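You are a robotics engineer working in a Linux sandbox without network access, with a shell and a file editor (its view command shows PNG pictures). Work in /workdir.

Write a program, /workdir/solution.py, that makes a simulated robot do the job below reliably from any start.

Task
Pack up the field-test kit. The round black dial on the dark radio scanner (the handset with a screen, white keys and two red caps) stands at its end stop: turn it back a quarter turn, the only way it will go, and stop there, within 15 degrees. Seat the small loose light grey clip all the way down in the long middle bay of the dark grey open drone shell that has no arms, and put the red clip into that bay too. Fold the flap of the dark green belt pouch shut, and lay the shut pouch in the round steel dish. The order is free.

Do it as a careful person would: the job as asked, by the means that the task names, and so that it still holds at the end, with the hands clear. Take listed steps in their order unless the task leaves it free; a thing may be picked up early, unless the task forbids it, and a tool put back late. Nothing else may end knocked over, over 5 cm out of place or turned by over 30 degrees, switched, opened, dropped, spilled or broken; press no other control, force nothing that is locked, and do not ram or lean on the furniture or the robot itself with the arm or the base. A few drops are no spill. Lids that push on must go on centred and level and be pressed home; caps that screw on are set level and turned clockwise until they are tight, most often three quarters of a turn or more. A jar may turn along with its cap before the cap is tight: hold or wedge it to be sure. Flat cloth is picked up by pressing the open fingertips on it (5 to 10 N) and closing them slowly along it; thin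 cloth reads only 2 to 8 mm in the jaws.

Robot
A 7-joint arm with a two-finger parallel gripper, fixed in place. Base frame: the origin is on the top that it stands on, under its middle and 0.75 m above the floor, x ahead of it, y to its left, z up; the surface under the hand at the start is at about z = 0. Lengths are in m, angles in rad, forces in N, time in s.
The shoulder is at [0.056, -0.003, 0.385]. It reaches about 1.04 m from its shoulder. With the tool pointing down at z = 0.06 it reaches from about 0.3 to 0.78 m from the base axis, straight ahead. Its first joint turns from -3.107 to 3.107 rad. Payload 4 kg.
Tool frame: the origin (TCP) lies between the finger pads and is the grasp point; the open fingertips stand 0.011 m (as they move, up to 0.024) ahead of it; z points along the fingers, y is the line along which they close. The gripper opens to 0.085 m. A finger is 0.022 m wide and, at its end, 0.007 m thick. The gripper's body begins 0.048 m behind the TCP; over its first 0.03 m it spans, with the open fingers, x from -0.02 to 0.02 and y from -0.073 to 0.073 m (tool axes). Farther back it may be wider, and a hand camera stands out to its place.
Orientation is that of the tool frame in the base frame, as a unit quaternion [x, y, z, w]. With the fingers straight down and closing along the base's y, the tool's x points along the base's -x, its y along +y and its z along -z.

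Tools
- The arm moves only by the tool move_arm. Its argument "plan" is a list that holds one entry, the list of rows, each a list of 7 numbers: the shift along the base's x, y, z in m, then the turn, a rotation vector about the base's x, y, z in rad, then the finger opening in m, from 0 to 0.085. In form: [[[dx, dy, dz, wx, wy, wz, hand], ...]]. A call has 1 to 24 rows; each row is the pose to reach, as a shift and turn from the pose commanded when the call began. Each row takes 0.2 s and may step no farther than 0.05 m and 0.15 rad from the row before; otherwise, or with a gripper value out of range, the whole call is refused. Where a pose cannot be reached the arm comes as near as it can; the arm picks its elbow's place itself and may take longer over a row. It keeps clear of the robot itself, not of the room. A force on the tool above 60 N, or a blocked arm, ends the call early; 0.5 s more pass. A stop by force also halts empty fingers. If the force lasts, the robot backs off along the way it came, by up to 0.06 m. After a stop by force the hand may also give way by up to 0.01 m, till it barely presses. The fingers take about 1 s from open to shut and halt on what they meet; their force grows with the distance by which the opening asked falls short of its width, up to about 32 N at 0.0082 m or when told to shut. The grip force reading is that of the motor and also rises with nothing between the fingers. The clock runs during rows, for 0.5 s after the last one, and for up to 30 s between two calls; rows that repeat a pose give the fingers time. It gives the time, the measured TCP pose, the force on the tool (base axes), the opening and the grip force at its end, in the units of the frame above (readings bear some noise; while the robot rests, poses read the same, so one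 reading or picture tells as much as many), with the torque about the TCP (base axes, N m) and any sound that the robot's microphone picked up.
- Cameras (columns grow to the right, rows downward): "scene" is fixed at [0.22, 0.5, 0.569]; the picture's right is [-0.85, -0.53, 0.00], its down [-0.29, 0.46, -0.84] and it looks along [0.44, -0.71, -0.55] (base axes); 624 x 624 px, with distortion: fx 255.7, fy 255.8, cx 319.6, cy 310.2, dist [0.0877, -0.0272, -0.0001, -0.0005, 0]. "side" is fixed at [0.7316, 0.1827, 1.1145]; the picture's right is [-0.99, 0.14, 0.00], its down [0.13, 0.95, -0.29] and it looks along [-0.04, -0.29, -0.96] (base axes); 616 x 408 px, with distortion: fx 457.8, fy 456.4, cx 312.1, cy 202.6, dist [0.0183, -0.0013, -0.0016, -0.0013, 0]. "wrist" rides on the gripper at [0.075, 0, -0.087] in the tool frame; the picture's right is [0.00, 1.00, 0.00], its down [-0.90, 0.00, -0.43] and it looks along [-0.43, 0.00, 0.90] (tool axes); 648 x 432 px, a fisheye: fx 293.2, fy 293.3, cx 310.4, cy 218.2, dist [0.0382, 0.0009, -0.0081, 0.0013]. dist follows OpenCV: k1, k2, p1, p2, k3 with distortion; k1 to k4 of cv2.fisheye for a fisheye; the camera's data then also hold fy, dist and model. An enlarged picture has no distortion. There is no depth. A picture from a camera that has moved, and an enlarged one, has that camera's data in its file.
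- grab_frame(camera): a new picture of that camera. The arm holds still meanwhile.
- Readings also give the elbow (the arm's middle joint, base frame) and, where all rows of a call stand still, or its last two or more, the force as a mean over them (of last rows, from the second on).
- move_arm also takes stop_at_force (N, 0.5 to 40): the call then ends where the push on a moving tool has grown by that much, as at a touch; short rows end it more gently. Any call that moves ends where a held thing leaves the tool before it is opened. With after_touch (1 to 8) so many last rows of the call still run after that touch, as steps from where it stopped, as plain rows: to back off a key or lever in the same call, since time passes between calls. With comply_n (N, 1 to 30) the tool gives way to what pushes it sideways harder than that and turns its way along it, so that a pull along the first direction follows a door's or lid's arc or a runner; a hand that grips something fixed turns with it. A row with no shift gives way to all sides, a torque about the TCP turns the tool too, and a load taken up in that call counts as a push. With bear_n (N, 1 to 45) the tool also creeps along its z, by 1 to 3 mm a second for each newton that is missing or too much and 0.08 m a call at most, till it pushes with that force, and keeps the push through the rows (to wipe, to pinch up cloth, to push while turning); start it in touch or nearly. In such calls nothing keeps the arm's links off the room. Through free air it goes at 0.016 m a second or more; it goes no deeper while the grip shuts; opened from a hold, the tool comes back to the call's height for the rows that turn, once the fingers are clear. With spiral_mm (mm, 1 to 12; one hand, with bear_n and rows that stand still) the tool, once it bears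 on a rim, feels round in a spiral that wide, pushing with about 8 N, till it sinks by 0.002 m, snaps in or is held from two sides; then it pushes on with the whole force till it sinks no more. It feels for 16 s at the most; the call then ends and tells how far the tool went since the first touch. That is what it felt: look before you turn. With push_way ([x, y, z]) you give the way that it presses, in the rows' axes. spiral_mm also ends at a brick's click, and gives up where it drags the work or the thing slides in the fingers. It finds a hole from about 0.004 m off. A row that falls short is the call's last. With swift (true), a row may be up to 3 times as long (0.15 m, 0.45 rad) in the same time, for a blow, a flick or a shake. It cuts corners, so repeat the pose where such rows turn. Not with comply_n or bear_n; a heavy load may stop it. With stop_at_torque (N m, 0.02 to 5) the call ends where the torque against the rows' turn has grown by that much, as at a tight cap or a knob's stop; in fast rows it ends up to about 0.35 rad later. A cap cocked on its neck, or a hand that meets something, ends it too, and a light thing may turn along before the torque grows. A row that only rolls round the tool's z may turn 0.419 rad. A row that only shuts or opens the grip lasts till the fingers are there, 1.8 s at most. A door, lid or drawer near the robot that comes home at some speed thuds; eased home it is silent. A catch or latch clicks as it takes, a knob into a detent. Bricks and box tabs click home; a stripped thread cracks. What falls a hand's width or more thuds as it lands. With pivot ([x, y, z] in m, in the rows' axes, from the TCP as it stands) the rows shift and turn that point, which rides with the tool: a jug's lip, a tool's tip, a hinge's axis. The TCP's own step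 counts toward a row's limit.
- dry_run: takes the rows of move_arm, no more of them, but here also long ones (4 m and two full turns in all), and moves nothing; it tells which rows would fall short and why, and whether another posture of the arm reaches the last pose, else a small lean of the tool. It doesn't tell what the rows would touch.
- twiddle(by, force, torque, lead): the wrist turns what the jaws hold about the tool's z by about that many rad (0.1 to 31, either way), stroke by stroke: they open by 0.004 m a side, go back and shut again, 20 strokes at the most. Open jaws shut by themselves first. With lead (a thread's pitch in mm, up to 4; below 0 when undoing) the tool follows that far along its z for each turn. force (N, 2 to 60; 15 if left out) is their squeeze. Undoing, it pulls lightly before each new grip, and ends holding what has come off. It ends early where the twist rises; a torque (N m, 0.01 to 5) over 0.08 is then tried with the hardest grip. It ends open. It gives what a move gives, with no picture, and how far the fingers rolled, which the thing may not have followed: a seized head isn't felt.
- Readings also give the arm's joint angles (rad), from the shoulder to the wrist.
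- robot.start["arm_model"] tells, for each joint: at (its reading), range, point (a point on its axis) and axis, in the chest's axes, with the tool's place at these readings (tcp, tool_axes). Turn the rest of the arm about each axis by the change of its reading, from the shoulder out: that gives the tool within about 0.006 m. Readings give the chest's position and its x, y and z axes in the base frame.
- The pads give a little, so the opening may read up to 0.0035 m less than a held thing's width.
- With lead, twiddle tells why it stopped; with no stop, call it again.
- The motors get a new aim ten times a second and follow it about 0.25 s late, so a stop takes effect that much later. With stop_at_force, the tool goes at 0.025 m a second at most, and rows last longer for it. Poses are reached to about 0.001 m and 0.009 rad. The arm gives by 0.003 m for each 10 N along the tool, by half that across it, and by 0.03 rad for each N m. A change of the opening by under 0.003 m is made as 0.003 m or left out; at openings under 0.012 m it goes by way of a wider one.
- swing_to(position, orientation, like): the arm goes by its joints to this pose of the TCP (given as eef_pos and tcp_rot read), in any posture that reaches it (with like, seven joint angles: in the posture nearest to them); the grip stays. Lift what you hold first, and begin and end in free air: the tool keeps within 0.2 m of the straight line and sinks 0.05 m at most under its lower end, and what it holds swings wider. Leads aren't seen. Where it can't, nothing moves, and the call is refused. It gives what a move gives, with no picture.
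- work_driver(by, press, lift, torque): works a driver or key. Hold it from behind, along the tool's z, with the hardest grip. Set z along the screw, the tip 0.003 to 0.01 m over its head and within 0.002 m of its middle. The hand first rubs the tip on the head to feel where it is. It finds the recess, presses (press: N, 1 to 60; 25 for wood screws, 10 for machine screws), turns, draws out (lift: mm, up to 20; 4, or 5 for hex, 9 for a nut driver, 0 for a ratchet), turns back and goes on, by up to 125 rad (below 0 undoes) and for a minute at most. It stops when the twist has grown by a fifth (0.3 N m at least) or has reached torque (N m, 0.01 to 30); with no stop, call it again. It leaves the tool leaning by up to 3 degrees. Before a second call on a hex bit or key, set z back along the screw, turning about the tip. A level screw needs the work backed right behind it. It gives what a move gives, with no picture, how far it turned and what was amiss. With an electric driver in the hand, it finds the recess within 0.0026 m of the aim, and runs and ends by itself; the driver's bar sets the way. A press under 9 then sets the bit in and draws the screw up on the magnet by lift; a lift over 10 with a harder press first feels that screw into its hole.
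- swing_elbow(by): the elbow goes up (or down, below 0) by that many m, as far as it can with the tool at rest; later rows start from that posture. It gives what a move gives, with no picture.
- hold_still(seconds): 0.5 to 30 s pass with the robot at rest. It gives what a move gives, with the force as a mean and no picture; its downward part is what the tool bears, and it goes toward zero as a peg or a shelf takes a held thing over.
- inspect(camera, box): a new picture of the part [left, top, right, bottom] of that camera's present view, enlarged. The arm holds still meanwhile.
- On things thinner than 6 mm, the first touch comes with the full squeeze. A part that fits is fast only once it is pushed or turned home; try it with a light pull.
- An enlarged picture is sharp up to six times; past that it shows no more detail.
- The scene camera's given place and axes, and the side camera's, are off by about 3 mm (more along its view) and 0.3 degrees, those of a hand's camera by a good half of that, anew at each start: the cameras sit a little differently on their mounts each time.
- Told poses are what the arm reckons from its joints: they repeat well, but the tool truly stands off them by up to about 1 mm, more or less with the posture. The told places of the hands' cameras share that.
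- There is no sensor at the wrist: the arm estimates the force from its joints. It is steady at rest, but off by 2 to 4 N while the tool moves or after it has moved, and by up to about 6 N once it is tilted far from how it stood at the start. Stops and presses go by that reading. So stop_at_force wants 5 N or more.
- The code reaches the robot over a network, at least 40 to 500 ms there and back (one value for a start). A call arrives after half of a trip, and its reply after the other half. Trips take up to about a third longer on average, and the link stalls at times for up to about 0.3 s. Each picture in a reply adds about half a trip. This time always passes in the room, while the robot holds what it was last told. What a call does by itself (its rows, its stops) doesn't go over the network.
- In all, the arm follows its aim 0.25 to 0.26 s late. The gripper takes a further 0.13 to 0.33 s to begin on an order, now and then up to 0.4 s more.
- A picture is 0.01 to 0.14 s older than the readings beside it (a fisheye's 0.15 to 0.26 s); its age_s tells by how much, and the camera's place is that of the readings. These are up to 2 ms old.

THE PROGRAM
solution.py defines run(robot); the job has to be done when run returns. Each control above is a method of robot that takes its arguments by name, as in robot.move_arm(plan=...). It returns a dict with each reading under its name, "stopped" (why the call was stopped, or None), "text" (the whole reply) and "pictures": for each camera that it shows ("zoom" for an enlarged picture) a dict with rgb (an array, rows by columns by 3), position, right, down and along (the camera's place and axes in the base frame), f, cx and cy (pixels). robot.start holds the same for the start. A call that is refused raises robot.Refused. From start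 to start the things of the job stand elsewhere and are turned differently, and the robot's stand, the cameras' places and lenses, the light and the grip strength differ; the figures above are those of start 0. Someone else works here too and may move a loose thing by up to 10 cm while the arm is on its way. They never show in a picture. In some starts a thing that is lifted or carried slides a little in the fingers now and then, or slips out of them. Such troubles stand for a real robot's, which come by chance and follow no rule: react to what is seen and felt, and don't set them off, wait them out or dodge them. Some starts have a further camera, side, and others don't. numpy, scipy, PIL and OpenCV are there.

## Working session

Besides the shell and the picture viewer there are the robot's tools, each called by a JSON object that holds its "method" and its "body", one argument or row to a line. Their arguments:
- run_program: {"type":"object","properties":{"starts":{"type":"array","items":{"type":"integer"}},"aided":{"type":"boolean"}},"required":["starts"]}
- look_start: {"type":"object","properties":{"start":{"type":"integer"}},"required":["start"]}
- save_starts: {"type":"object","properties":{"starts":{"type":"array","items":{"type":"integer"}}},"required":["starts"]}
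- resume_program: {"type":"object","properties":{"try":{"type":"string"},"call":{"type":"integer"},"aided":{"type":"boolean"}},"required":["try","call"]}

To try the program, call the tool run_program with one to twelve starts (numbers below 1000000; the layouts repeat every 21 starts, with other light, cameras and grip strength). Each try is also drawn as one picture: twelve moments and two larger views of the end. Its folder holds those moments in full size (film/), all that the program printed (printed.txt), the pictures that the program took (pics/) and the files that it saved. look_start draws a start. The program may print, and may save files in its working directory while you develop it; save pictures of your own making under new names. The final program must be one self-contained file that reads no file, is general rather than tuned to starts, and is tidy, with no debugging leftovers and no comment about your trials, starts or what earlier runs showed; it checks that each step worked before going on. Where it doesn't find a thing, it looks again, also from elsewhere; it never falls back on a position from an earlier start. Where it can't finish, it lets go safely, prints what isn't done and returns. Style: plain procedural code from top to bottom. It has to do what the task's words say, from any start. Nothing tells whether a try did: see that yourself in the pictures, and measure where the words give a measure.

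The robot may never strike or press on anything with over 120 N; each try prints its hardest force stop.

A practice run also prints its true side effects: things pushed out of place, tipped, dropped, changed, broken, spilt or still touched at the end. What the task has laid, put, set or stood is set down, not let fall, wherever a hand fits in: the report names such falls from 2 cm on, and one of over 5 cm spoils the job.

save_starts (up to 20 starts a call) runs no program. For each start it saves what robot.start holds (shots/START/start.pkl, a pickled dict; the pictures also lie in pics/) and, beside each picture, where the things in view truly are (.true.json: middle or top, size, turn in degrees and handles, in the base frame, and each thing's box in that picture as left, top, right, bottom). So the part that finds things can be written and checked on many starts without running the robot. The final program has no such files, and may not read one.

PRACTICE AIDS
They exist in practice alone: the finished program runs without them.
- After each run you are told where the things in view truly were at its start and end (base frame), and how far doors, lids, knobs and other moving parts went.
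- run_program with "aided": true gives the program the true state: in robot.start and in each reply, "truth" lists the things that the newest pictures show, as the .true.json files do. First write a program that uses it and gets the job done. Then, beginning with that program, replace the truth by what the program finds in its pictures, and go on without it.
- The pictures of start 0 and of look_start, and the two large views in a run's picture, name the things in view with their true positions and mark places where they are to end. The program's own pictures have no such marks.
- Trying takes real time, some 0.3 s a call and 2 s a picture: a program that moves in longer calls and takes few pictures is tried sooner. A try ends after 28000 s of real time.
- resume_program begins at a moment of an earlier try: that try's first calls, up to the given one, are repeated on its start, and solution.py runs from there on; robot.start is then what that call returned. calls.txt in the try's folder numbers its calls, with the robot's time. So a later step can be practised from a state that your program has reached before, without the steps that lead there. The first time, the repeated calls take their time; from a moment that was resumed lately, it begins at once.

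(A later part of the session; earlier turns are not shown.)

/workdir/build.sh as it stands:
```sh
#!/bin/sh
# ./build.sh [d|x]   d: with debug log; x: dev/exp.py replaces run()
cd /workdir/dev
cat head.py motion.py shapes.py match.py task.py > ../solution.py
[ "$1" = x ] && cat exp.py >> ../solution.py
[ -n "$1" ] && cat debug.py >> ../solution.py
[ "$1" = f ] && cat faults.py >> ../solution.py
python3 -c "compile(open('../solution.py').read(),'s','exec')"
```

```bash
cd /workdir && cat dev/exp.py; echo -----; cat dev/exp0.py; echo ----; cat /tmp/exp_base.py; echo ----; cat dev/debug.py; echo ----; cat dev/faults.py; cat dev/sm.sh dev/lg.sh dev/pc.py; ls runs | tail -20
```

```text
def setup(robot, mount=(0,0,0)):
    arm.robot, arm.opening, arm.mount_error, arm.dial_goal = robot, WIDE, np.array(mount)*MM, None
    r = robot.hold_still(seconds=0.5)
    r = {**r, 'pictures': robot.grab_frame(camera='wrist')['pictures']}
    type(robot).start = r
    arrived(r, hand_in(r)); arm.opening = min(arm.width, WIDE)
def truth(name):
    arm.robot.inspect(camera='wrist', box=[110,20,510,420])
    t=_T[name]; _p('TRUTH', name, _r(t.get('centre',t.get('top')),1e3), 'y',t.get('yaw'), 't',t.get('tilt')); return t
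def run(robot):
    setup(robot, MOUNT_)
    SHELL.pose = offset(647.5,-62,0,-131*DEG)
    for c,(p,k) in CL.items():
        T=GREY if c=='g' else RED; T.pose=offset(*p[:3],p[3]*DEG); T.shape=T.shapes[k]
    _p('GREY',stow_clip(GREY)); _p('RED',stow_clip(RED))
MOUNT_=[0.3,0.6,0.6]
[261 490] FAULT shift drone shell [37.3,65.6]; CL={'g':((558.3,-93.4,0,-173),6),'r':((548,-70,0,31),0)}
-----

def setup(robot, mount=(0,0,0)):
    arm.robot, arm.opening, arm.mount_error, arm.dial_goal = robot, WIDE, np.array(mount)*MM, None
    r = robot.hold_still(seconds=0.5)
    r = {**r, 'pictures': robot.grab_frame(camera='wrist')['pictures']}
    type(robot).start = r
    arrived(r, hand_in(r)); arm.opening = min(arm.width, WIDE)
def truth(name):
    arm.robot.inspect(camera='wrist', box=[110,20,510,420])
    t=_T[name]; _p('TRUTH', name, _r(t.get('centre',t.get('top')),1e3), 'y',t.get('yaw'), 't',t.get('tilt')); return t
----

def setup(robot, mount=(0,0,0)):
    arm.robot, arm.opening, arm.mount_error, arm.dial_goal = robot, WIDE, np.array(mount)*MM, None
    r = robot.hold_still(seconds=0.5)
    r = {**r, 'pictures': robot.grab_frame(camera='wrist')['pictures']}
    type(robot).start = r
    arrived(r, hand_in(r)); arm.opening = min(arm.width, WIDE)
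def truth(name):
    arm.robot.inspect(camera='wrist', box=[110,20,510,420])
    t=_T[name]; _p('TRUTH', name, _r(t.get('centre',t.get('top')),1e3), 'y',t.get('yaw'), 't',t.get('tilt')); return t
def run(robot):
    setup(robot, MOUNT_)
    SHELL.pose = offset(647.5,-62,0,-131*DEG)
    for c,(p,k) in CL.items():
        T=GREY if c=='g' else RED; T.pose=offset(*p[:3],p[3]*DEG); T.shape=T.shapes[k]
    _p('GREY',stow_clip(GREY)); _p('RED',stow_clip(RED))
----


import time as _t, pickle as _pk
_log=open('log.txt','w'); _T={}; _n=[0]; _R={'clock':0}; _D=[]
def _p(*a): print(f"[{_n[0]} {_R['clock']:.0f}]",*a,file=_log,flush=True)
def _r(a,k=1): return '['+','.join(str(x) for x in np.round(np.array(a,float)*k,1).tolist())+']'
_names={'drone shell':'spare shell bay','grey clip':'grey printed clip','red clip':'red printed clip','pouch':'nylon belt pouch','scanner':'radio scanner','dial':'scanner tuning dial','dish':'steel parts dish'}
def _wrap(name,after):
    f=globals()[name]
    def g(*a,**k):
        r=f(*a,**k); after(r,*a,**k); return r
    globals()[name]=g
def _sh(p): return f"{_r(p[:3,3],1e3)} y{np.degrees(nearest(yaw_of(p))):.0f} t{np.degrees(np.linalg.norm(lean_of(p))):.0f}"
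def _ix(thing,s): return [x is s for x in thing.shapes].index(True)
def _tr(thing):
    t=_T.get(_names.get(thing.name))
    return f"T{_r(t.get('centre',t.get('top')),1e3)} y{t.get('yaw','')} t{t.get('tilt','')} {t.get('now','')}" if t else ''
_wrap('accept',lambda r,thing,m,k=1.0:_p('OK' if r else 'no',thing.name,f"s{_ix(thing,m.shape)} {m.share:.2f}",_sh(m.pose),_tr(thing),_r(m.mount,1e3) if m.mount.any() else ''))
def _st(): return f"{_r(arm.hand[:3,3],1e3)} J{_r(_R['joint angles'])} w{arm.width:.1f}"
_wrap('follow',lambda r,poses,**k:_p(' mv',int(r),_st(),'e',_r((arm.hand-poses[-1])[:3,3],1e3),'F',_r(_R['contact_force']),(_R['stopped'] or '')[:60].replace('stopped in row','r').replace('the force on the tool changed by as much','TOUCH')))
_wrap('set_fingers',lambda r,w:_p(' fingers',round(w,1),round(r,1),_R['gripper_force'],_r(_R['contact_force'])))
_wrap('flap_is_shut',lambda r,*a:_p('flap shut',r,_T.get('pouch flap',{}).get('now')))
_wrap('in_bay',lambda r,c:_p('in_bay',c.name,r,_r(in_shell(middle_of(c,c.pose)))))
_wrap('pouch_in_dish',lambda r:_p('in_dish',r,_r(middle_of(POUCH,POUCH.pose)-DISH.pose[:3,3],1e3)))
_wrap('pick_up',lambda r,t,g,o,l:_p('pick',t.name,r,'grip',_sh(g),'open',o))
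_come=come_down
def come_down(t,g,o):
    _p('come',t.name,'room',round(room(t,g,o),1)); return _come(t,g,o)
def _slide(r,thing):
    t=_T.get(_names[thing.name]); pose=arm.hand@np.linalg.inv(arm.grip)
    _p('slide',thing.name,_r(r[0,3:]*np.sign(arm.grip[0,0]),1e3),'true',t and _r((np.array(t['centre'])-middle_of(thing,pose))@arm.hand[:3,:3],1e3),_tr(thing),'nominal',_sh(pose))
_wrap('slide_of',_slide)
def _pic(r,*a):
    _D.append(dict(call=_n[0],hand=arm.hand,mount=arm.mount_error,grip=getattr(arm,'grip',None),width=arm.width,truth=dict(_T),poses={t.name:(t.pose,_ix(t,t.shape)) for t in (SHELL,POUCH,GREY,RED,DISH,SCANNER,DIAL)}))
    _pk.dump(_D,open('views.pkl','wb'))
_wrap('enlarge',_pic)
_run=run
def run(robot):
    class W:
        Refused=robot.Refused; start=robot.start
        def __getattr__(s,n):
            def f(**k):
                try: r=getattr(robot,n)(**k)
                except robot.Refused as e: _p('REFUSED',n,e); raise
                _n[0]+=1
                if 'clock' in r: _R.update({k:r[k] for k in r if k!='pictures'})
                for t in r.get('truth',[]): _T[t['name']]=t
                if n=='swing_to': _p(' swing',_r(r['eef_pos'],1e3),_r(r['joint angles']),r['stopped'] or '')
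                if 'heard' in r.get('text',''): _p('TEXT',[l for l in r['text'].split('\n') if 'heard' in l])
                return r
            return f
    _run(W())
----

# dev only: drops each carried thing once, and shifts beliefs
_rng=None; _dropped={}; _shifted=set()
_carry=carry
def carry(thing, goal, step=0.015):
    if holding() and apart(arm.aim,goal)>0.04 and abs(goal[2,3]-arm.aim[2,3])<0.02 and not _dropped.get(thing.name):
        _dropped[thing.name]=1
        f=_rng.choice([_rng.uniform(0,1),_rng.uniform(0.72,1)])
        b,e=(np.array([*p[:3,3],yaw_of(p),*lean_of(p)]) for p in (arm.aim,goal)); w=b+(e-b)*f
        move(frame(w[:3],w[3],w[4:]),step); _p('FAULT drop',thing.name,round(f,2))
        set_fingers(arm.width+10); arm.robot.hold_still(seconds=0.5); set_fingers(0)
        w=b+(e-b)*min(1,f+0.02/apart(arm.aim,goal)*(1-f)); move(frame(w[:3],w[3],w[4:]),step)
        thing.pose = on_desk(arm.hand @ np.linalg.inv(arm.grip)); return False
    return _carry(thing,goal,step)
_find=find
def find(thing):
    if thing.pose is not None and thing.name not in _shifted and _rng.random()<0.3:
        _shifted.add(thing.name); a=_rng.uniform(0,6.3); d=_rng.uniform(0.03,0.1)
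        thing.pose=frame([*(thing.pose[:2,3]+d*heading(a)),thing.pose[2,3]],yaw_of(thing.pose)+_rng.uniform(-.5,.5)); _p('FAULT shift',thing.name,_r(d*heading(a),1e3))
    return _find(thing)
_run2=run
def run(robot):
    global _rng
    _rng=np.random.default_rng(int(abs(robot.start['eef_pos'][0])*1e4)); _run2(robot)
#!/bin/sh
# key lines of run logs
for r in "$@"; do echo "== $r"; grep -h "slide\|in_bay.*True\|in_dish True\|\] no \|TOUCH\|left the\|REFUSED\|pick.*False\| mv 0\|FAULT\|thud\| t[1-9][0-9]* T" /workdir/runs/$r/log.txt | grep -v "w0.0 e.*TOUCH" | sed 's/ nominal.*//; s/ J\[[^]]*\]//' | cut -c1-130; done
#!/bin/sh
# usage: lg.sh run from to
awk -v a=$2 -v b=$3 '{n=substr($1,2)+0; if(n>=a&&n<=b) print}' /workdir/runs/$1/log.txt | sed 's/ elb\[[^]]*\]//; s/stopped in row \([0-9]*\): the force on the tool changed by as much.*/TOUCH r\1/; s/, /,/g' | cut -c1-${4:-170}
# usage: pc.py run ncols size callno... -> /tmp/a.png with the zoom picture taken in these calls (n-th zoom mapping through calls.txt)
import sys,glob,subprocess,re
run,n,sz=sys.argv[1:4]
calls=[l for l in open(f'/workdir/runs/{run}/calls.txt') if re.match(r'\s*\d+',l)]
ins=[int(re.match(r'\s*(\d+)',l).group(1)) for l in calls if 'inspect' in l]
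fs=sorted(glob.glob(f'/workdir/runs/{run}/pics/*_zoom.png'))
m=dict(zip(ins,fs))
subprocess.run(['python3','/workdir/dev/tile.py','/tmp/a.png',n,sz]+[m[int(c)] for c in sys.argv[4:]])
021_start4
022_start21
022_start22
022_start23
022_start24
022_start25
022_start26
022_start27
022_start28
022_start29
022_start30
022_start31
022_start32
023_start21
023_start23
023_start27
023_start33
023_start34
023_start35
024_start35
```

```bash
cd /workdir && cp /tmp/exp_base.py dev/exp_base.py && cp dev/exp_base.py dev/exp.py && echo "MOUNT_=(0.3,0.6,0.6); CL={'g':((558.3,-93.4,0,-173),6),'r':((548,-70,0,31),0)}" >> dev/exp.py && ./build.sh x && echo built
```

```text
built
```

{"method": "resume_program", "body": {
  "try": "023_start35",
  "call": 129,
  "aided": true
}}

```text
start 35: the program ran to its end; ended at 687 s after 242 calls; force stops 0; side effects: nylon belt pouch was let fall 4 cm into its place; picture: runs/025_start35/film.png
truly, at the start (base frame, m): scanner tuning dial middle [0.847, -0.235, 0.034], turned to 180.0 degrees (shut 0.0, open 180.0); grey printed clip middle [0.494, -0.145, 0.01], turned 133.0 degrees; spare shell bay top [0.647, -0.063, 0.002], turned -131.0 degrees; red printed clip middle [0.547, -0.072, 0.011], turned 2.0 degrees; pouch flap middle [0.522, -0.218, 0.019], turned to -0.0 degrees (shut 93.0, open 0.0); nylon belt pouch middle [0.585, -0.176, 0.016], turned -146.0 degrees; steel parts dish middle [0.998, 0.037, 0.021], turned -66.0 degrees; desktop computer middle [0.237, -0.473, 0.341], turned -178.0 degrees; computer power button middle [0.171, -0.435, 0.147], slid to -0.0 (shut 0.0, open 0.002); earbud case lid middle [0.21, -0.405, 0.066], turned to -0.0 degrees (shut 0.0, open 110.0); monitor riser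 middle [0.237, -0.453, 0.069], turned -178.0 degrees; earbud case middle [0.188, -0.406, 0.066], turned -178.0 degrees; lid middle [0.493, -0.379, 0.099], turned 155.0 degrees; pocket notebook middle [0.459, -0.399, 0.072], turned -178.0 degrees; f six key middle [0.314, -0.308, 0.01], slid to -0.0 (shut 0.0, open 0.001); f seven key middle [0.296, -0.309, 0.01], slid to -0.0 (shut 0.0, open 0.001)
truly, at the end (base frame, m): scanner tuning dial middle [0.847, -0.235, 0.034], turned to 180.0 degrees (shut 0.0, open 180.0); grey printed clip middle [0.634, -0.085, 0.01], turned 140.0 degrees; spare shell bay top [0.647, -0.063, 0.002], turned -131.0 degrees; red printed clip middle [0.648, -0.062, 0.017], turned -172.0 degrees; pouch flap middle [0.963, 0.031, 0.041], turned to 93.0 degrees (shut 93.0, open 0.0); nylon belt pouch middle [0.995, 0.032, 0.03], turned -178.0 degrees; steel parts dish middle [0.998, 0.037, 0.021], turned -66.0 degrees; spare drone shell middle [0.64, -0.072, 0.016], turned 180.0 degrees; printed socket block middle [0.666, -0.048, 0.017], turned -179.0 degrees; jumper wire bag middle [0.653, -0.167, 0.001], turned 180.0 degrees; small screwdriver middle [0.676, -0.016, 0.005], turned 167.0 degrees; printer spares bag middle [0.769, -0.101, 0.012], turned -64.0 degrees; shim bag middle [0.615, -0.244, 0.001], turned 180.0 degrees; handwritten note middle [0.698, -0.217, 0.001], its own corners [[0.794, -0.155, 0.001], [0.696, -0.103, 0.0], [0.603, -0.28, 0.002], [0.7, -0.332, 0.001]], 100% lying open; plastic spatula middle [0.672, 0.072, 0.011], turned 1.0 degrees; felt marker middle [0.764, -0.198, 0.006], turned -34.0 degrees
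truly, parts that move: scanner tuning dial turns from 0 (shut) to 180 (open) degrees: 180 at the start, 180 to 180 on the way, 180 at the end; pouch flap turns from 93 (shut) to 0 (open) degrees: -0 at the start, -0 to 93 on the way, 93 at the end; computer power button slides from 0 (shut) to 2 (open) mm: -0 at the start, -0 to -0 on the way, -0 at the end; earbud case lid turns from 0 (shut) to 110 (open) degrees: -0 at the start, -0 to -0 on the way, -0 at the end; f six key slides from 0 (shut) to 1 (open) mm: -0 at the start, -0 to -0 on the way, -0 at the end; f seven key slides from 0 (shut) to 1 (open) mm: -0 at the start, -0 to -0 on the way, -0 at the end; left control key slides from 0 (shut) to 1 (open) mm: -0 at the start, -0 to -0 on the way, -0 at the end; left shift key slides from 0 (shut) to 1 (open) mm: -0 at the start, -0 to -0 on the way, -0 at the end
```

```bash
cd /workdir && dev/lg.sh 025_start35 0 200 150 | grep -v "swing" | head -150
```

```text
[5 267] OK drone shell s0 0.99 [648.3,-62.4,0.0] y-131 t0 T[647.0,-63.0,2.0] y-131.0 t  
[11 275] OK grey clip s6 0.87 [559.3,-93.4,0.1] y-173 t2 T[558.0,-93.0,7.0] y7.0 t90  
[11 275] in_bay grey clip False [81.6,-47.5,8.7]
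[11 275] come grey clip room 2.5
[13 281]  mv 1 [559.3,-98.1,98.6] J[-0.2,0.9,-0.0,1.6,0.0,0.7,0.3] w85.3 e [-0.3,-0.7,-0.1] F [-0.8,1.1,1.7] 
[15 283] OK grey clip s6 0.72 [559.2,-93.3,0.1] y-173 t2 T[558.0,-93.0,7.0] y7.0 t90  
[16 286]  fingers 0 0.0 28.3 [-0.9,0.4,0.4]
[17 287]  mv 1 [560.2,-97.8,71.5] J[-0.2,0.9,-0.0,1.6,0.0,0.6,0.3] w0.0 e [0.7,-0.5,-0.2] F [-1.0,-0.5,1.0] 
[18 290]  mv 1 [559.5,-97.2,43.2] J[-0.2,1.0,-0.0,1.6,0.0,0.5,0.3] w0.0 e [-0.0,0.1,-0.5] F [-1.6,0.1,2.1] 
[19 291]  mv 0 [559.5,-97.2,40.7] J[-0.2,1.0,-0.0,1.6,0.0,0.5,0.3] w0.0 e [-0.0,0.1,5.0] F [-2.2,2.2,2.9] r 4: TOUCH a
[20 292]  mv 1 [559.5,-97.2,40.6] J[-0.2,1.0,-0.0,1.6,0.0,0.5,0.3] w0.0 e [0.0,0.0,1.4] F [-2.7,2.3,5.2] 
[21 295]  mv 1 [562.2,-122.1,39.2] J[-0.2,1.0,-0.0,1.6,0.0,0.6,0.4] w0.0 e [-0.5,-0.1,0.0] F [-1.4,1.7,0.7] 
[22 297]  mv 1 [563.3,-122.3,75.5] J[-0.2,0.9,-0.0,1.6,0.0,0.6,0.4] w0.0 e [0.6,-0.3,0.3] F [-1.3,0.8,-1.3] 
[23 299]  mv 1 [562.4,-121.9,150.2] J[-0.3,0.8,-0.0,1.6,0.0,0.8,0.4] w0.0 e [-0.3,0.1,0.2] F [-1.3,1.5,-0.7] 
[24 301]  fingers 85 84.8 0.1 [-1.5,1.5,-0.9]
[27 304] OK drone shell s0 0.99 [648.2,-62.4,0.0] y-131 t0 T[647.0,-63.0,2.0] y-131.0 t  
[33 313] OK grey clip s6 0.95 [558.9,-93.4,0.1] y-172 t0 T[558.0,-93.0,7.0] y7.0 t90  
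[33 313] in_bay grey clip False [81.7,-47.6,8.7]
[33 313] come grey clip room 2.4
[35 317]  mv 1 [559.8,-97.6,98.4] J[-0.2,0.9,-0.0,1.6,0.0,0.6,0.3] w84.8 e [0.4,-0.3,-0.3] F [-1.6,1.3,1.3] 
[37 319] OK grey clip s6 0.72 [559.0,-93.7,0.1] y-173 t0 T[558.0,-93.0,7.0] y7.0 t90  
[38 322]  fingers 0 0.0 26.1 [-1.7,1.2,1.3]
[39 323]  mv 1 [559.3,-98.2,71.0] J[-0.2,0.9,-0.0,1.6,0.0,0.6,0.3] w0.0 e [-0.2,-0.6,-0.7] F [-1.0,-0.5,1.4] 
[40 326]  mv 1 [559.2,-97.6,43.9] J[-0.2,1.0,-0.0,1.6,0.0,0.5,0.3] w0.0 e [-0.3,0.0,0.2] F [-1.7,-0.3,1.7] 
[41 327]  mv 0 [559.3,-97.8,41.0] J[-0.2,1.0,-0.0,1.6,0.0,0.5,0.3] w0.0 e [-0.2,-0.2,5.3] F [-2.5,-1.0,2.3] r 4: TOUCH a
[42 328]  mv 1 [559.3,-97.8,41.0] J[-0.2,1.0,-0.0,1.6,0.0,0.5,0.3] w0.0 e [0.0,0.0,1.5] F [-2.8,-0.7,4.5] 
[43 331]  mv 1 [562.6,-122.5,38.9] J[-0.2,1.0,-0.0,1.6,0.0,0.6,0.4] w0.0 e [0.1,0.1,-0.6] F [0.1,1.1,0.0] 
[44 333]  mv 1 [562.7,-122.6,75.2] J[-0.2,0.9,-0.0,1.6,0.0,0.6,0.4] w0.0 e [0.2,-0.0,-0.3] F [-0.4,0.7,-0.2] 
[45 335]  mv 1 [563.2,-122.4,150.3] J[-0.3,0.8,-0.0,1.6,0.0,0.8,0.4] w0.0 e [0.7,0.2,0.3] F [-0.8,0.5,-1.2] 
[46 337]  fingers 85 85.3 0.0 [-1.7,0.7,-1.1]
[49 341] OK drone shell s0 0.99 [647.9,-62.3,0.0] y-131 t0 T[647.0,-63.0,2.0] y-131.0 t  
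[55 349] OK grey clip s6 0.70 [559.4,-93.9,0.1] y-173 t0 T[558.0,-93.0,7.0] y7.0 t90  
[55 349] in_bay grey clip False [81.6,-46.6,8.7]
[55 349] come grey clip room -5.0
[57 353]  mv 1 [559.1,-89.9,98.2] J[-0.2,0.9,-0.0,1.6,0.0,0.6,0.3] w85.3 e [0.3,-0.0,-0.5] F [-0.5,0.8,1.0] 
[59 355] OK grey clip s6 0.73 [559.4,-94.0,0.1] y-173 t0 T[558.0,-93.0,7.0] y7.0 t90  
[60 358]  fingers 0 0.0 26.7 [-1.0,1.1,0.3]
[61 359]  mv 1 [559.3,-90.3,71.8] J[-0.2,0.9,-0.0,1.6,0.0,0.6,0.3] w0.0 e [0.5,-0.3,0.1] F [-1.3,1.0,1.0] 
[62 361]  mv 1 [558.7,-89.9,43.5] J[-0.2,1.0,-0.0,1.6,0.0,0.5,0.3] w0.0 e [-0.1,0.1,-0.2] F [-1.0,0.3,-0.4] 
[63 363]  mv 0 [558.8,-90.2,40.7] J[-0.2,1.0,-0.0,1.6,0.0,0.5,0.3] w0.0 e [-0.0,-0.2,5.0] F [-2.0,-0.4,1.3] r 4: TOUCH a
[64 364]  mv 1 [558.8,-90.2,40.6] J[-0.2,1.0,-0.0,1.6,0.0,0.5,0.3] w0.0 e [0.0,0.0,1.4] F [-2.3,-0.4,3.4] 
[65 367]  mv 0 [558.4,-69.4,44.8] J[-0.1,1.0,0.0,1.7,0.0,0.5,0.3] w0.0 e [2.8,-4.0,5.6] F [0.5,-6.6,9.1] 
[66 369]  mv 0 [555.7,-65.0,75.7] J[-0.1,0.9,-0.0,1.7,0.0,0.6,0.3] w0.0 e [-2.7,4.4,-5.1] F [-1.0,0.6,-2.0] 
[67 371]  mv 1 [555.5,-65.4,149.6] J[-0.1,0.8,-0.0,1.6,0.0,0.7,0.3] w0.0 e [-0.2,-0.4,-0.4] F [-1.4,-0.6,-2.6] 
[68 373]  fingers 85 85.3 0.1 [-1.3,-0.5,-2.1]
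[71 376] OK drone shell s0 0.99 [648.1,-62.3,0.0] y-131 t0 T[647.0,-63.0,2.0] y-131.0 t  
[77 384] OK grey clip s6 0.82 [560.0,-94.1,1.3] y-173 t2 T[558.0,-93.0,7.0] y7.0 t90  
[77 384] in_bay grey clip False [81.6,-46.4,10.0]
[77 384] come grey clip room -4.7
[79 391]  mv 1 [558.8,-90.0,99.6] J[-0.2,0.9,-0.0,1.6,0.0,0.6,0.3] w85.3 e [-0.4,0.1,-0.3] F [-1.3,0.0,-0.2] 
[81 392] OK grey clip s6 0.73 [560.1,-94.1,1.3] y-173 t2 T[558.0,-93.0,7.0] y7.0 t90  
[82 395]  fingers 0 0.0 22.6 [-1.2,0.1,-0.2]
[83 397]  mv 1 [559.2,-90.5,72.5] J[-0.2,0.9,-0.0,1.6,0.0,0.6,0.3] w0.0 e [-0.1,-0.3,-0.4] F [-0.2,1.2,1.3] 
[84 399]  mv 1 [559.0,-90.4,44.1] J[-0.2,1.0,-0.0,1.6,0.0,0.5,0.3] w0.0 e [-0.3,-0.2,-0.8] F [-1.4,0.1,1.1] 
[85 401]  mv 0 [559.3,-90.3,41.1] J[-0.2,1.0,-0.0,1.6,0.0,0.5,0.3] w0.0 e [0.0,-0.1,4.2] F [-1.3,0.6,2.0] r 4: TOUCH a
[86 402]  mv 1 [559.5,-90.3,41.0] J[-0.2,1.0,-0.0,1.6,0.0,0.5,0.3] w0.0 e [0.2,0.0,1.4] F [-1.7,0.7,3.8] 
[87 405]  mv 1 [555.8,-65.3,39.1] J[-0.1,1.0,0.0,1.7,-0.0,0.5,0.3] w0.0 e [-0.3,0.2,-0.5] F [-0.6,-1.2,0.4] 
[88 407]  mv 1 [555.8,-65.6,75.2] J[-0.1,0.9,0.0,1.7,0.0,0.6,0.3] w0.0 e [-0.3,-0.1,-0.4] F [-1.3,-0.3,-0.9] 
[89 408]  mv 1 [555.2,-65.4,150.2] J[-0.1,0.8,-0.0,1.7,0.0,0.7,0.3] w0.0 e [-0.9,0.1,0.2] F [-0.2,-0.1,-0.9] 
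[90 411]  fingers 85 84.8 0.0 [-0.2,-0.3,-1.1]
[93 414] OK drone shell s0 0.99 [648.2,-62.4,0.0] y-131 t0 T[647.0,-63.0,2.0] y-131.0 t  
[99 422] OK grey clip s6 0.94 [559.7,-94.1,1.3] y-173 t0 T[558.0,-94.0,7.0] y7.0 t90  
[99 422] in_bay grey clip False [81.7,-46.5,10.0]
[99 422] come grey clip room -4.2
[101 426]  mv 1 [559.6,-94.2,89.3] J[-0.2,0.9,-0.0,1.6,0.0,0.6,0.3] w85.3 e [-0.1,-0.1,0.3] F [-2.3,-1.0,0.3] 
[103 428] OK grey clip s6 0.72 [559.5,-94.5,1.3] y-173 t0 T[558.0,-94.0,7.0] y7.0 t90  
[104 430]  fingers 28 28.1 0.1 [-2.2,-0.7,0.1]
[105 432]  mv 1 [559.2,-94.4,62.0] J[-0.2,0.9,-0.0,1.6,0.0,0.6,0.3] w28.1 e [-0.3,0.1,-0.0] F [-2.0,0.4,1.4] 
[106 434]  mv 1 [559.7,-94.9,33.9] J[-0.2,1.0,-0.0,1.6,0.0,0.5,0.3] w28.1 e [0.2,-0.4,-0.1] F [-0.4,1.0,1.6] 
[107 436]  fingers 0 18.7 34.9 [-0.3,0.8,1.5]
[108 438]  mv 1 [559.2,-93.8,80.7] J[-0.2,0.9,-0.0,1.6,0.0,0.6,0.3] w18.7 e [-0.3,0.7,0.7] F [-0.8,0.2,-1.5] 
[108 438] pick grey clip True grip [0.0,0.0,32.7] y-180 t0 open 28
[109 443]  mv 1 [637.8,-73.9,79.1] J[-0.1,1.3,-0.4,0.8,0.7,1.5,2.1] w18.7 e [-0.3,-0.5,-0.4] F [-0.6,0.0,0.0] 
[111 444] OK drone shell s0 0.67 [647.6,-61.2,0.0] y-130 t0 T[647.0,-63.0,2.0] y-131.0 t  
[113 446] slide grey clip [6.0] true [-0.4,0.6,-2.5] T[630.0,-83.0,56.0] y164.0 t64  nominal [628.2,-84.4,50.2] y-41 t27
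[114 448]  mv 1 [641.4,-76.1,75.7] J[-0.1,1.3,-0.4,0.8,0.7,1.5,2.1] w18.7 e [-0.6,0.0,-0.8] F [-0.6,1.4,0.7] 
[115 452]  mv 0 [642.1,-76.1,36.6] J[-0.1,1.4,-0.3,0.8,0.7,1.4,2.1] w18.7 e [0.1,0.0,3.4] F [-1.3,-0.8,2.0] r 15: TOUCH 
[116 454]  fingers 22.3 22.4 0.1 [-1.3,-0.9,1.1]
[117 456]  mv 1 [642.1,-76.4,73.0] J[-0.1,1.3,-0.4,0.8,0.7,1.5,2.1] w22.1 e [0.0,-0.3,0.4] F [-0.5,-0.1,-1.1] 
[118 458]  mv 1 [642.2,-76.3,150.1] J[-0.1,1.2,-0.4,0.8,0.6,1.6,2.2] w22.1 e [0.1,-0.2,0.1] F [-0.3,0.1,-0.8] 
[119 460]  fingers 85 85.3 0.1 [-0.3,0.2,-0.5]
[122 469] OK drone shell s0 0.99 [648.3,-62.3,0.0] y-131 t0 T[647.0,-63.0,2.0] y-131.0 t  
[128 476] no grey clip s6 0.68 [630.4,-82.1,1.6] y-41 t20 T[635.0,-85.0,10.0] y139.0 t90  
[137 495] no grey clip s3 0.66 [635.6,-86.4,1.2] y139 t7 T[635.0,-85.0,10.0] y139.0 t90  
[143 505] no grey clip s0 0.59 [666.4,-48.5,14.0] y134 t0 T[635.0,-85.0,10.0] y139.0 t90  
[143 505] no grey clip s0 0.63 [666.5,-46.3,12.9] y134 t8 T[635.0,-85.0,10.0] y139.0 t90  
[149 515] no grey clip s1 0.47 [653.9,-157.5,-17.5] y34 t9 T[635.0,-85.0,10.0] y139.0 t90  
[158 533] no grey clip s3 0.68 [636.5,-87.4,0.5] y-41 t11 T[635.0,-85.0,10.0] y139.0 t90  
[164 544] no grey clip s0 0.59 [666.8,-46.4,13.7] y135 t8 T[635.0,-85.0,10.0] y139.0 t90  
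[170 553] no grey clip s1 0.49 [653.9,-156.3,-16.8] y34 t9 T[635.0,-85.0,10.0] y139.0 t90  
[179 568] no grey clip s0 0.56 [669.4,-49.5,0.0] y137 t0 T[635.0,-85.0,10.0] y139.0 t90  
[181 570] no grey clip s0 0.45 [930.0,-339.8,0.0] y26 t0 T[635.0,-85.0,10.0] y139.0 t90  
[183 572] no grey clip s0 0.47 [454.5,-359.9,0.0] y-91 t0 T[635.0,-85.0,10.0] y139.0 t90  
[185 577] no grey clip s1 0.52 [675.6,-52.0,0.0] y-131 t0 T[635.0,-85.0,10.0] y139.0 t90  
[187 579] no grey clip s1 0.52 [687.1,-75.8,0.0] y-21 t0 T[635.0,-85.0,10.0] y139.0 t90  
[189 581] no grey clip s1 0.54 [651.1,-354.2,0.0] y27 t0 T[635.0,-85.0,10.0] y139.0 t90  
[191 590] no grey clip s2 0.64 [673.8,-50.5,0.0] y46 t0 T[635.0,-85.0,10.0] y139.0 t90  
[193 592] no grey clip s2 0.59 [649.7,-352.3,0.0] y20 t0 T[635.0,-85.0,10.0] y139.0 t90  
[195 594] no grey clip s2 0.35 [638.7,-26.8,0.0] y-12 t0 T[635.0,-85.0,10.0] y139.0 t90  
[197 600] OK grey clip s3 0.80 [633.2,-85.9,0.0] y-39 t0 T[635.0,-85.0,10.0] y139.0 t90  
```

```bash
cd /workdir && dev/lg.sh 025_start35 197 300 150 | grep -v "swing" | head -60; python3 dev/pc.py 025_start35 3 420 11 33 128 2>&1 | tail -1; head -20 runs/025_start35/calls.txt; ls runs/025_start35/pics | head
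```

```text
[197 600] OK grey clip s3 0.80 [633.2,-85.9,0.0] y-39 t0 T[635.0,-85.0,10.0] y139.0 t90  
[203 609] no grey clip s3 0.67 [636.5,-87.4,0.4] y-41 t11 T[635.0,-85.0,10.0] y139.0 t90  
[203 609] GREY False
[206 616] OK drone shell s0 0.99 [648.3,-62.4,0.0] y-131 t0 T[647.0,-63.0,2.0] y-131.0 t  
[212 624] OK red clip s0 0.92 [545.3,-48.1,-0.7] y31 t1 T[544.0,-48.0,11.0] y2.0 t0  
[212 624] in_bay red clip False [56.3,-87.6,10.0]
[212 624] in_bay grey clip True [27.7,3.9,8.7]
[212 624] come red clip room 24.3
[214 639]  mv 1 [555.7,-39.7,93.0] J[-0.1,0.9,0.0,1.7,-0.0,0.6,-2.5] w85.3 e [-0.0,0.0,0.2] F [-2.2,-0.7,0.9] 
[216 640] OK red clip s0 0.90 [546.4,-47.9,-0.6] y31 t1 T[544.0,-48.0,11.0] y2.0 t0  
[217 643]  fingers 31.7 32.5 0.0 [-2.0,-0.6,0.9]
[218 644]  mv 1 [557.2,-39.7,65.0] J[-0.1,0.9,0.0,1.7,-0.0,0.6,-2.5] w32.0 e [0.4,-0.2,-0.8] F [-1.2,-1.5,0.9] 
[219 647]  mv 1 [557.0,-39.3,37.6] J[-0.1,1.0,-0.0,1.7,0.0,0.5,-2.5] w32.0 e [0.2,0.2,-0.2] F [-1.1,0.7,2.7] 
[220 648]  fingers 0 8.8 34.4 [-0.9,0.9,2.5]
[221 650]  mv 1 [557.4,-39.5,83.9] J[-0.1,0.9,0.0,1.7,-0.0,0.6,-2.5] w8.8 e [0.6,-0.0,0.1] F [-2.2,-0.1,-2.2] 
[221 650] pick red clip True grip [13.4,1.8,38.5] y-180 t0 open 31.7
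[223 658]  mv 1 [639.6,-75.1,84.5] J[-0.5,1.2,-0.8,1.3,0.9,1.0,0.4] w8.8 e [0.2,-0.3,0.0] F [-1.9,1.7,0.2] 
[225 659] OK drone shell s0 0.78 [648.2,-61.9,0.0] y-131 t0 T[647.0,-63.0,2.0] y-131.0 t  
[227 661] slide red clip [-0.5] true [2.1,0.2,0.6] T[648.0,-62.0,57.0] y-160.0 t1  nominal [646.9,-63.7,45.7] y-130 t0
[228 663]  mv 1 [639.5,-73.3,81.1] J[-0.5,1.2,-0.8,1.3,0.9,1.0,0.4] w8.8 e [-0.2,0.5,-0.4] F [-1.1,-0.2,0.1] 
[229 666]  mv 1 [639.7,-73.4,54.2] J[-0.5,1.2,-0.8,1.3,0.9,1.0,0.4] w8.8 e [0.0,0.4,0.2] F [-0.2,0.0,0.6] 
[230 668]  fingers 13.2 13.5 0.0 [-0.3,-0.1,0.7]
[231 670]  mv 1 [639.6,-73.8,90.1] J[-0.5,1.2,-0.8,1.3,0.9,1.0,0.4] w13.5 e [-0.1,0.0,0.1] F [-2.5,0.7,-3.4] 
[232 672]  mv 1 [639.4,-73.7,150.4] J[-0.5,1.1,-0.9,1.3,0.9,1.2,0.4] w13.5 e [-0.3,0.1,0.4] F [1.1,0.6,-1.5] 
[233 674]  fingers 85 85.3 0.1 [1.2,0.2,-1.7]
[236 679] OK drone shell s0 0.99 [648.0,-62.2,0.0] y-131 t0 T[647.0,-63.0,2.0] y-131.0 t  
[242 686] OK red clip s0 0.66 [649.7,-61.0,2.7] y-139 t0 T[648.0,-62.0,17.0] y-172.0 t32  
[242 686] in_bay red clip True [-2.0,0.5,13.3]
[242 686] RED True
KeyError: 33
1 7.3 s swing_to
2 7.7 s inspect
3 8.4 s inspect
4 9.1 s inspect
5 9.7 s inspect
6 10.3 s inspect
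7 10.9 s inspect
8 18.4 s hold_still
9 18.9 s inspect
10 25.3 s hold_still
11 25.7 s inspect
12 30.7 s hold_still
13 31.2 s inspect
14 35.6 s hold_still
15 36.0 s inspect
16 43.5 s hold_still
17 43.9 s inspect
18 47.9 s hold_still
19 48.4 s inspect
20 52.4 s swing_to
160_zoom.json
160_zoom.png
162_wrist.json
162_wrist.png
165_zoom.json
165_zoom.png
168_zoom.json
168_zoom.png
172_zoom.json
172_zoom.png
```

```bash
cd /workdir && grep -h REFUSED runs/02*/log.txt | cut -c1-200 | sort | uniq -c | head; mkdir -p dev_v2b && cp dev/{head,motion,shapes,match,task}.py dev_v2b/; diff <(sed -n '/^def room/,/^def come_down/p;/^def stow_clip/,/^# ---/p' dev/solution_022.py) <(sed -n '/^def room/,/^def come_down/p;/^def stow_clip/,/^# ---/p' dev/task.py); cat dev/lib.py dev/cases.py; python3 -m pyflakes --version; python3 -m pycodestyle --version
```

```text
      1 [161 281] REFUSED swing_to it found no way there; nothing moved
      1 [174 301] REFUSED swing_to it found no way there; nothing moved
      1 [23 44] REFUSED swing_to it found no way there; nothing moved
      1 [35 60] REFUSED swing_to it found no way there; nothing moved
      1 [35 68] REFUSED swing_to it found no way there; nothing moved
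      1 [425 668] REFUSED swing_to it found no way there; nothing moved
      1 [438 687] REFUSED swing_to it found no way there; nothing moved
6,8c6,7
<     return min([-cv2.pointPolygonTest(cv2.convexHull(np.float32(other.shape.outline)), (x, y), True)
<                 for other in (SHELL, POUCH, GREY, RED) if other is not thing and other.pose is not None
<                 for x, y, z in placed(np.linalg.inv(other.pose), fingers) / MM if z < other.shape.top / MM + 2], default=99)
---
>     others = [other for other in (SHELL, POUCH, GREY, RED) if other is not thing and other.pose is not None]
>     return min([distance(other, point) for other in others for point in fingers], default=99)
12,13c11,12
< def stow_clip(clip, insist):
<     for attempt in range(5):
---
> def stow_clip(clip):
>     for attempt in range(6):
21,23c20,22
<         if room(clip, grip, opening) < 1 and not insist:
<             break
<         if pick_up(clip, grip, opening if clip is RED else width + 9, 0.046):
---
>         if room(clip, grip, opening) < 1 and distance(SHELL, clip.pose[:3, 3]) > 0 and attempt < 4:
>             draw_clear(clip, grip, opening)
>         elif pick_up(clip, grip, opening if clip is RED else width + 9, 0.046):
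import sys; sys.path.insert(0,'/workdir/dev')
for _f in ('motion','shapes','match'): exec(compile(open(f'/workdir/dev/{_f}.py').read(),_f,'exec'))
import time,glob,json,re,pickle
np.set_printoptions(precision=2,suppress=True,linewidth=200)
def zooms(run):
    ins=[int(l.split()[0]) for l in open(f'/workdir/runs/{run}/calls.txt') if 'inspect' in l]
    return dict(zip(ins,sorted(glob.glob(f'/workdir/runs/{run}/pics/*_zoom.png'))))
def view_of(run,call,mount=(0,0,0)):
    f=zooms(run)[call]; v=json.load(open(f[:-3]+'json')); v={k:(np.array(x) if isinstance(x,list) else x) for k,x in v.items()}
    v['rgb']=cv2.imread(f)[:,:,::-1].copy(); v['hand']=np.eye(3); v['position']=v['position']+np.array(mount)*MM; return v
def tilt(pose): return np.linalg.norm(lean_of(pose))
def show(pose): return f"{np.round(pose[:3,3]*1e3,1).tolist()} y{np.degrees(nearest(yaw_of(pose))):.0f} t{np.degrees(tilt(pose)):.0f}"
def overlay(view,shape,pose,size=500,gamma=1.0):
    im=(255*(view['rgb'][:,:,::-1]/255.)**gamma).astype(np.uint8); s=size/max(im.shape[:2]); im=cv2.resize(im,None,fx=s,fy=s,interpolation=cv2.INTER_AREA)
    for x,y in project(view,placed(pose,shape.points[:,:3]))*s: cv2.circle(im,(int(x*16),int(y*16)),24,(0,255,0),-1,cv2.LINE_AA,4)
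    return im
def tile(ims,n):
    H=max(i.shape[0] for i in ims); W=max(i.shape[1] for i in ims); M=np.zeros(((len(ims)+n-1)//n*H,n*W,3),np.uint8)
    for k,i in enumerate(ims): M[(k//n)*H:(k//n)*H+i.shape[0],(k%n)*W:(k%n)*W+i.shape[1]]=i
    return M
def load(run):
    D={d['call']:d for d in pickle.load(open(f'/workdir/runs/{run}/views.pkl','rb'))}
    def view(call):
        v=view_of(run,call); v['hand']=D[call]['hand'][:3,:3]; v['position']=v['position']+v['hand']@D[call]['mount']; return v
    return D,view
exec(open('/workdir/dev/lib.py').read())
TH={t.name:t for t in (SHELL,POUCH,GREY,RED,DISH,SCANNER,DIAL)}
def cases(runs,name):
    for run in runs:
        D,view=load(run)
        for l in open(f'/workdir/runs/{run}/log.txt'):
            m=re.match(r"\[(\d+) \d+\] (OK|no) "+name+r" s(\d+) ([\d.]+) (\[.*?\]) y(\S+) t(\d+) ?(?:T(\[.*?\]))?",l)
            if not m: continue
            p=np.array(eval(m[5])); true=m[8] and np.hypot(*(p-eval(m[8]))[:2])<6
            c=int(m[1]); yield run,c,view(c),TH[name].shapes[int(m[3])],offset(*p,float(m[6])*DEG),(true if m[8] else m[2]=='OK'),D[c]['hand'][2,3]>0.3
RUNS=[r.split('/')[-1] for r in sorted(glob.glob('/workdir/runs/019*'))]
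python3.13: No module named pyflakes
python3.13: No module named pycodestyle
```

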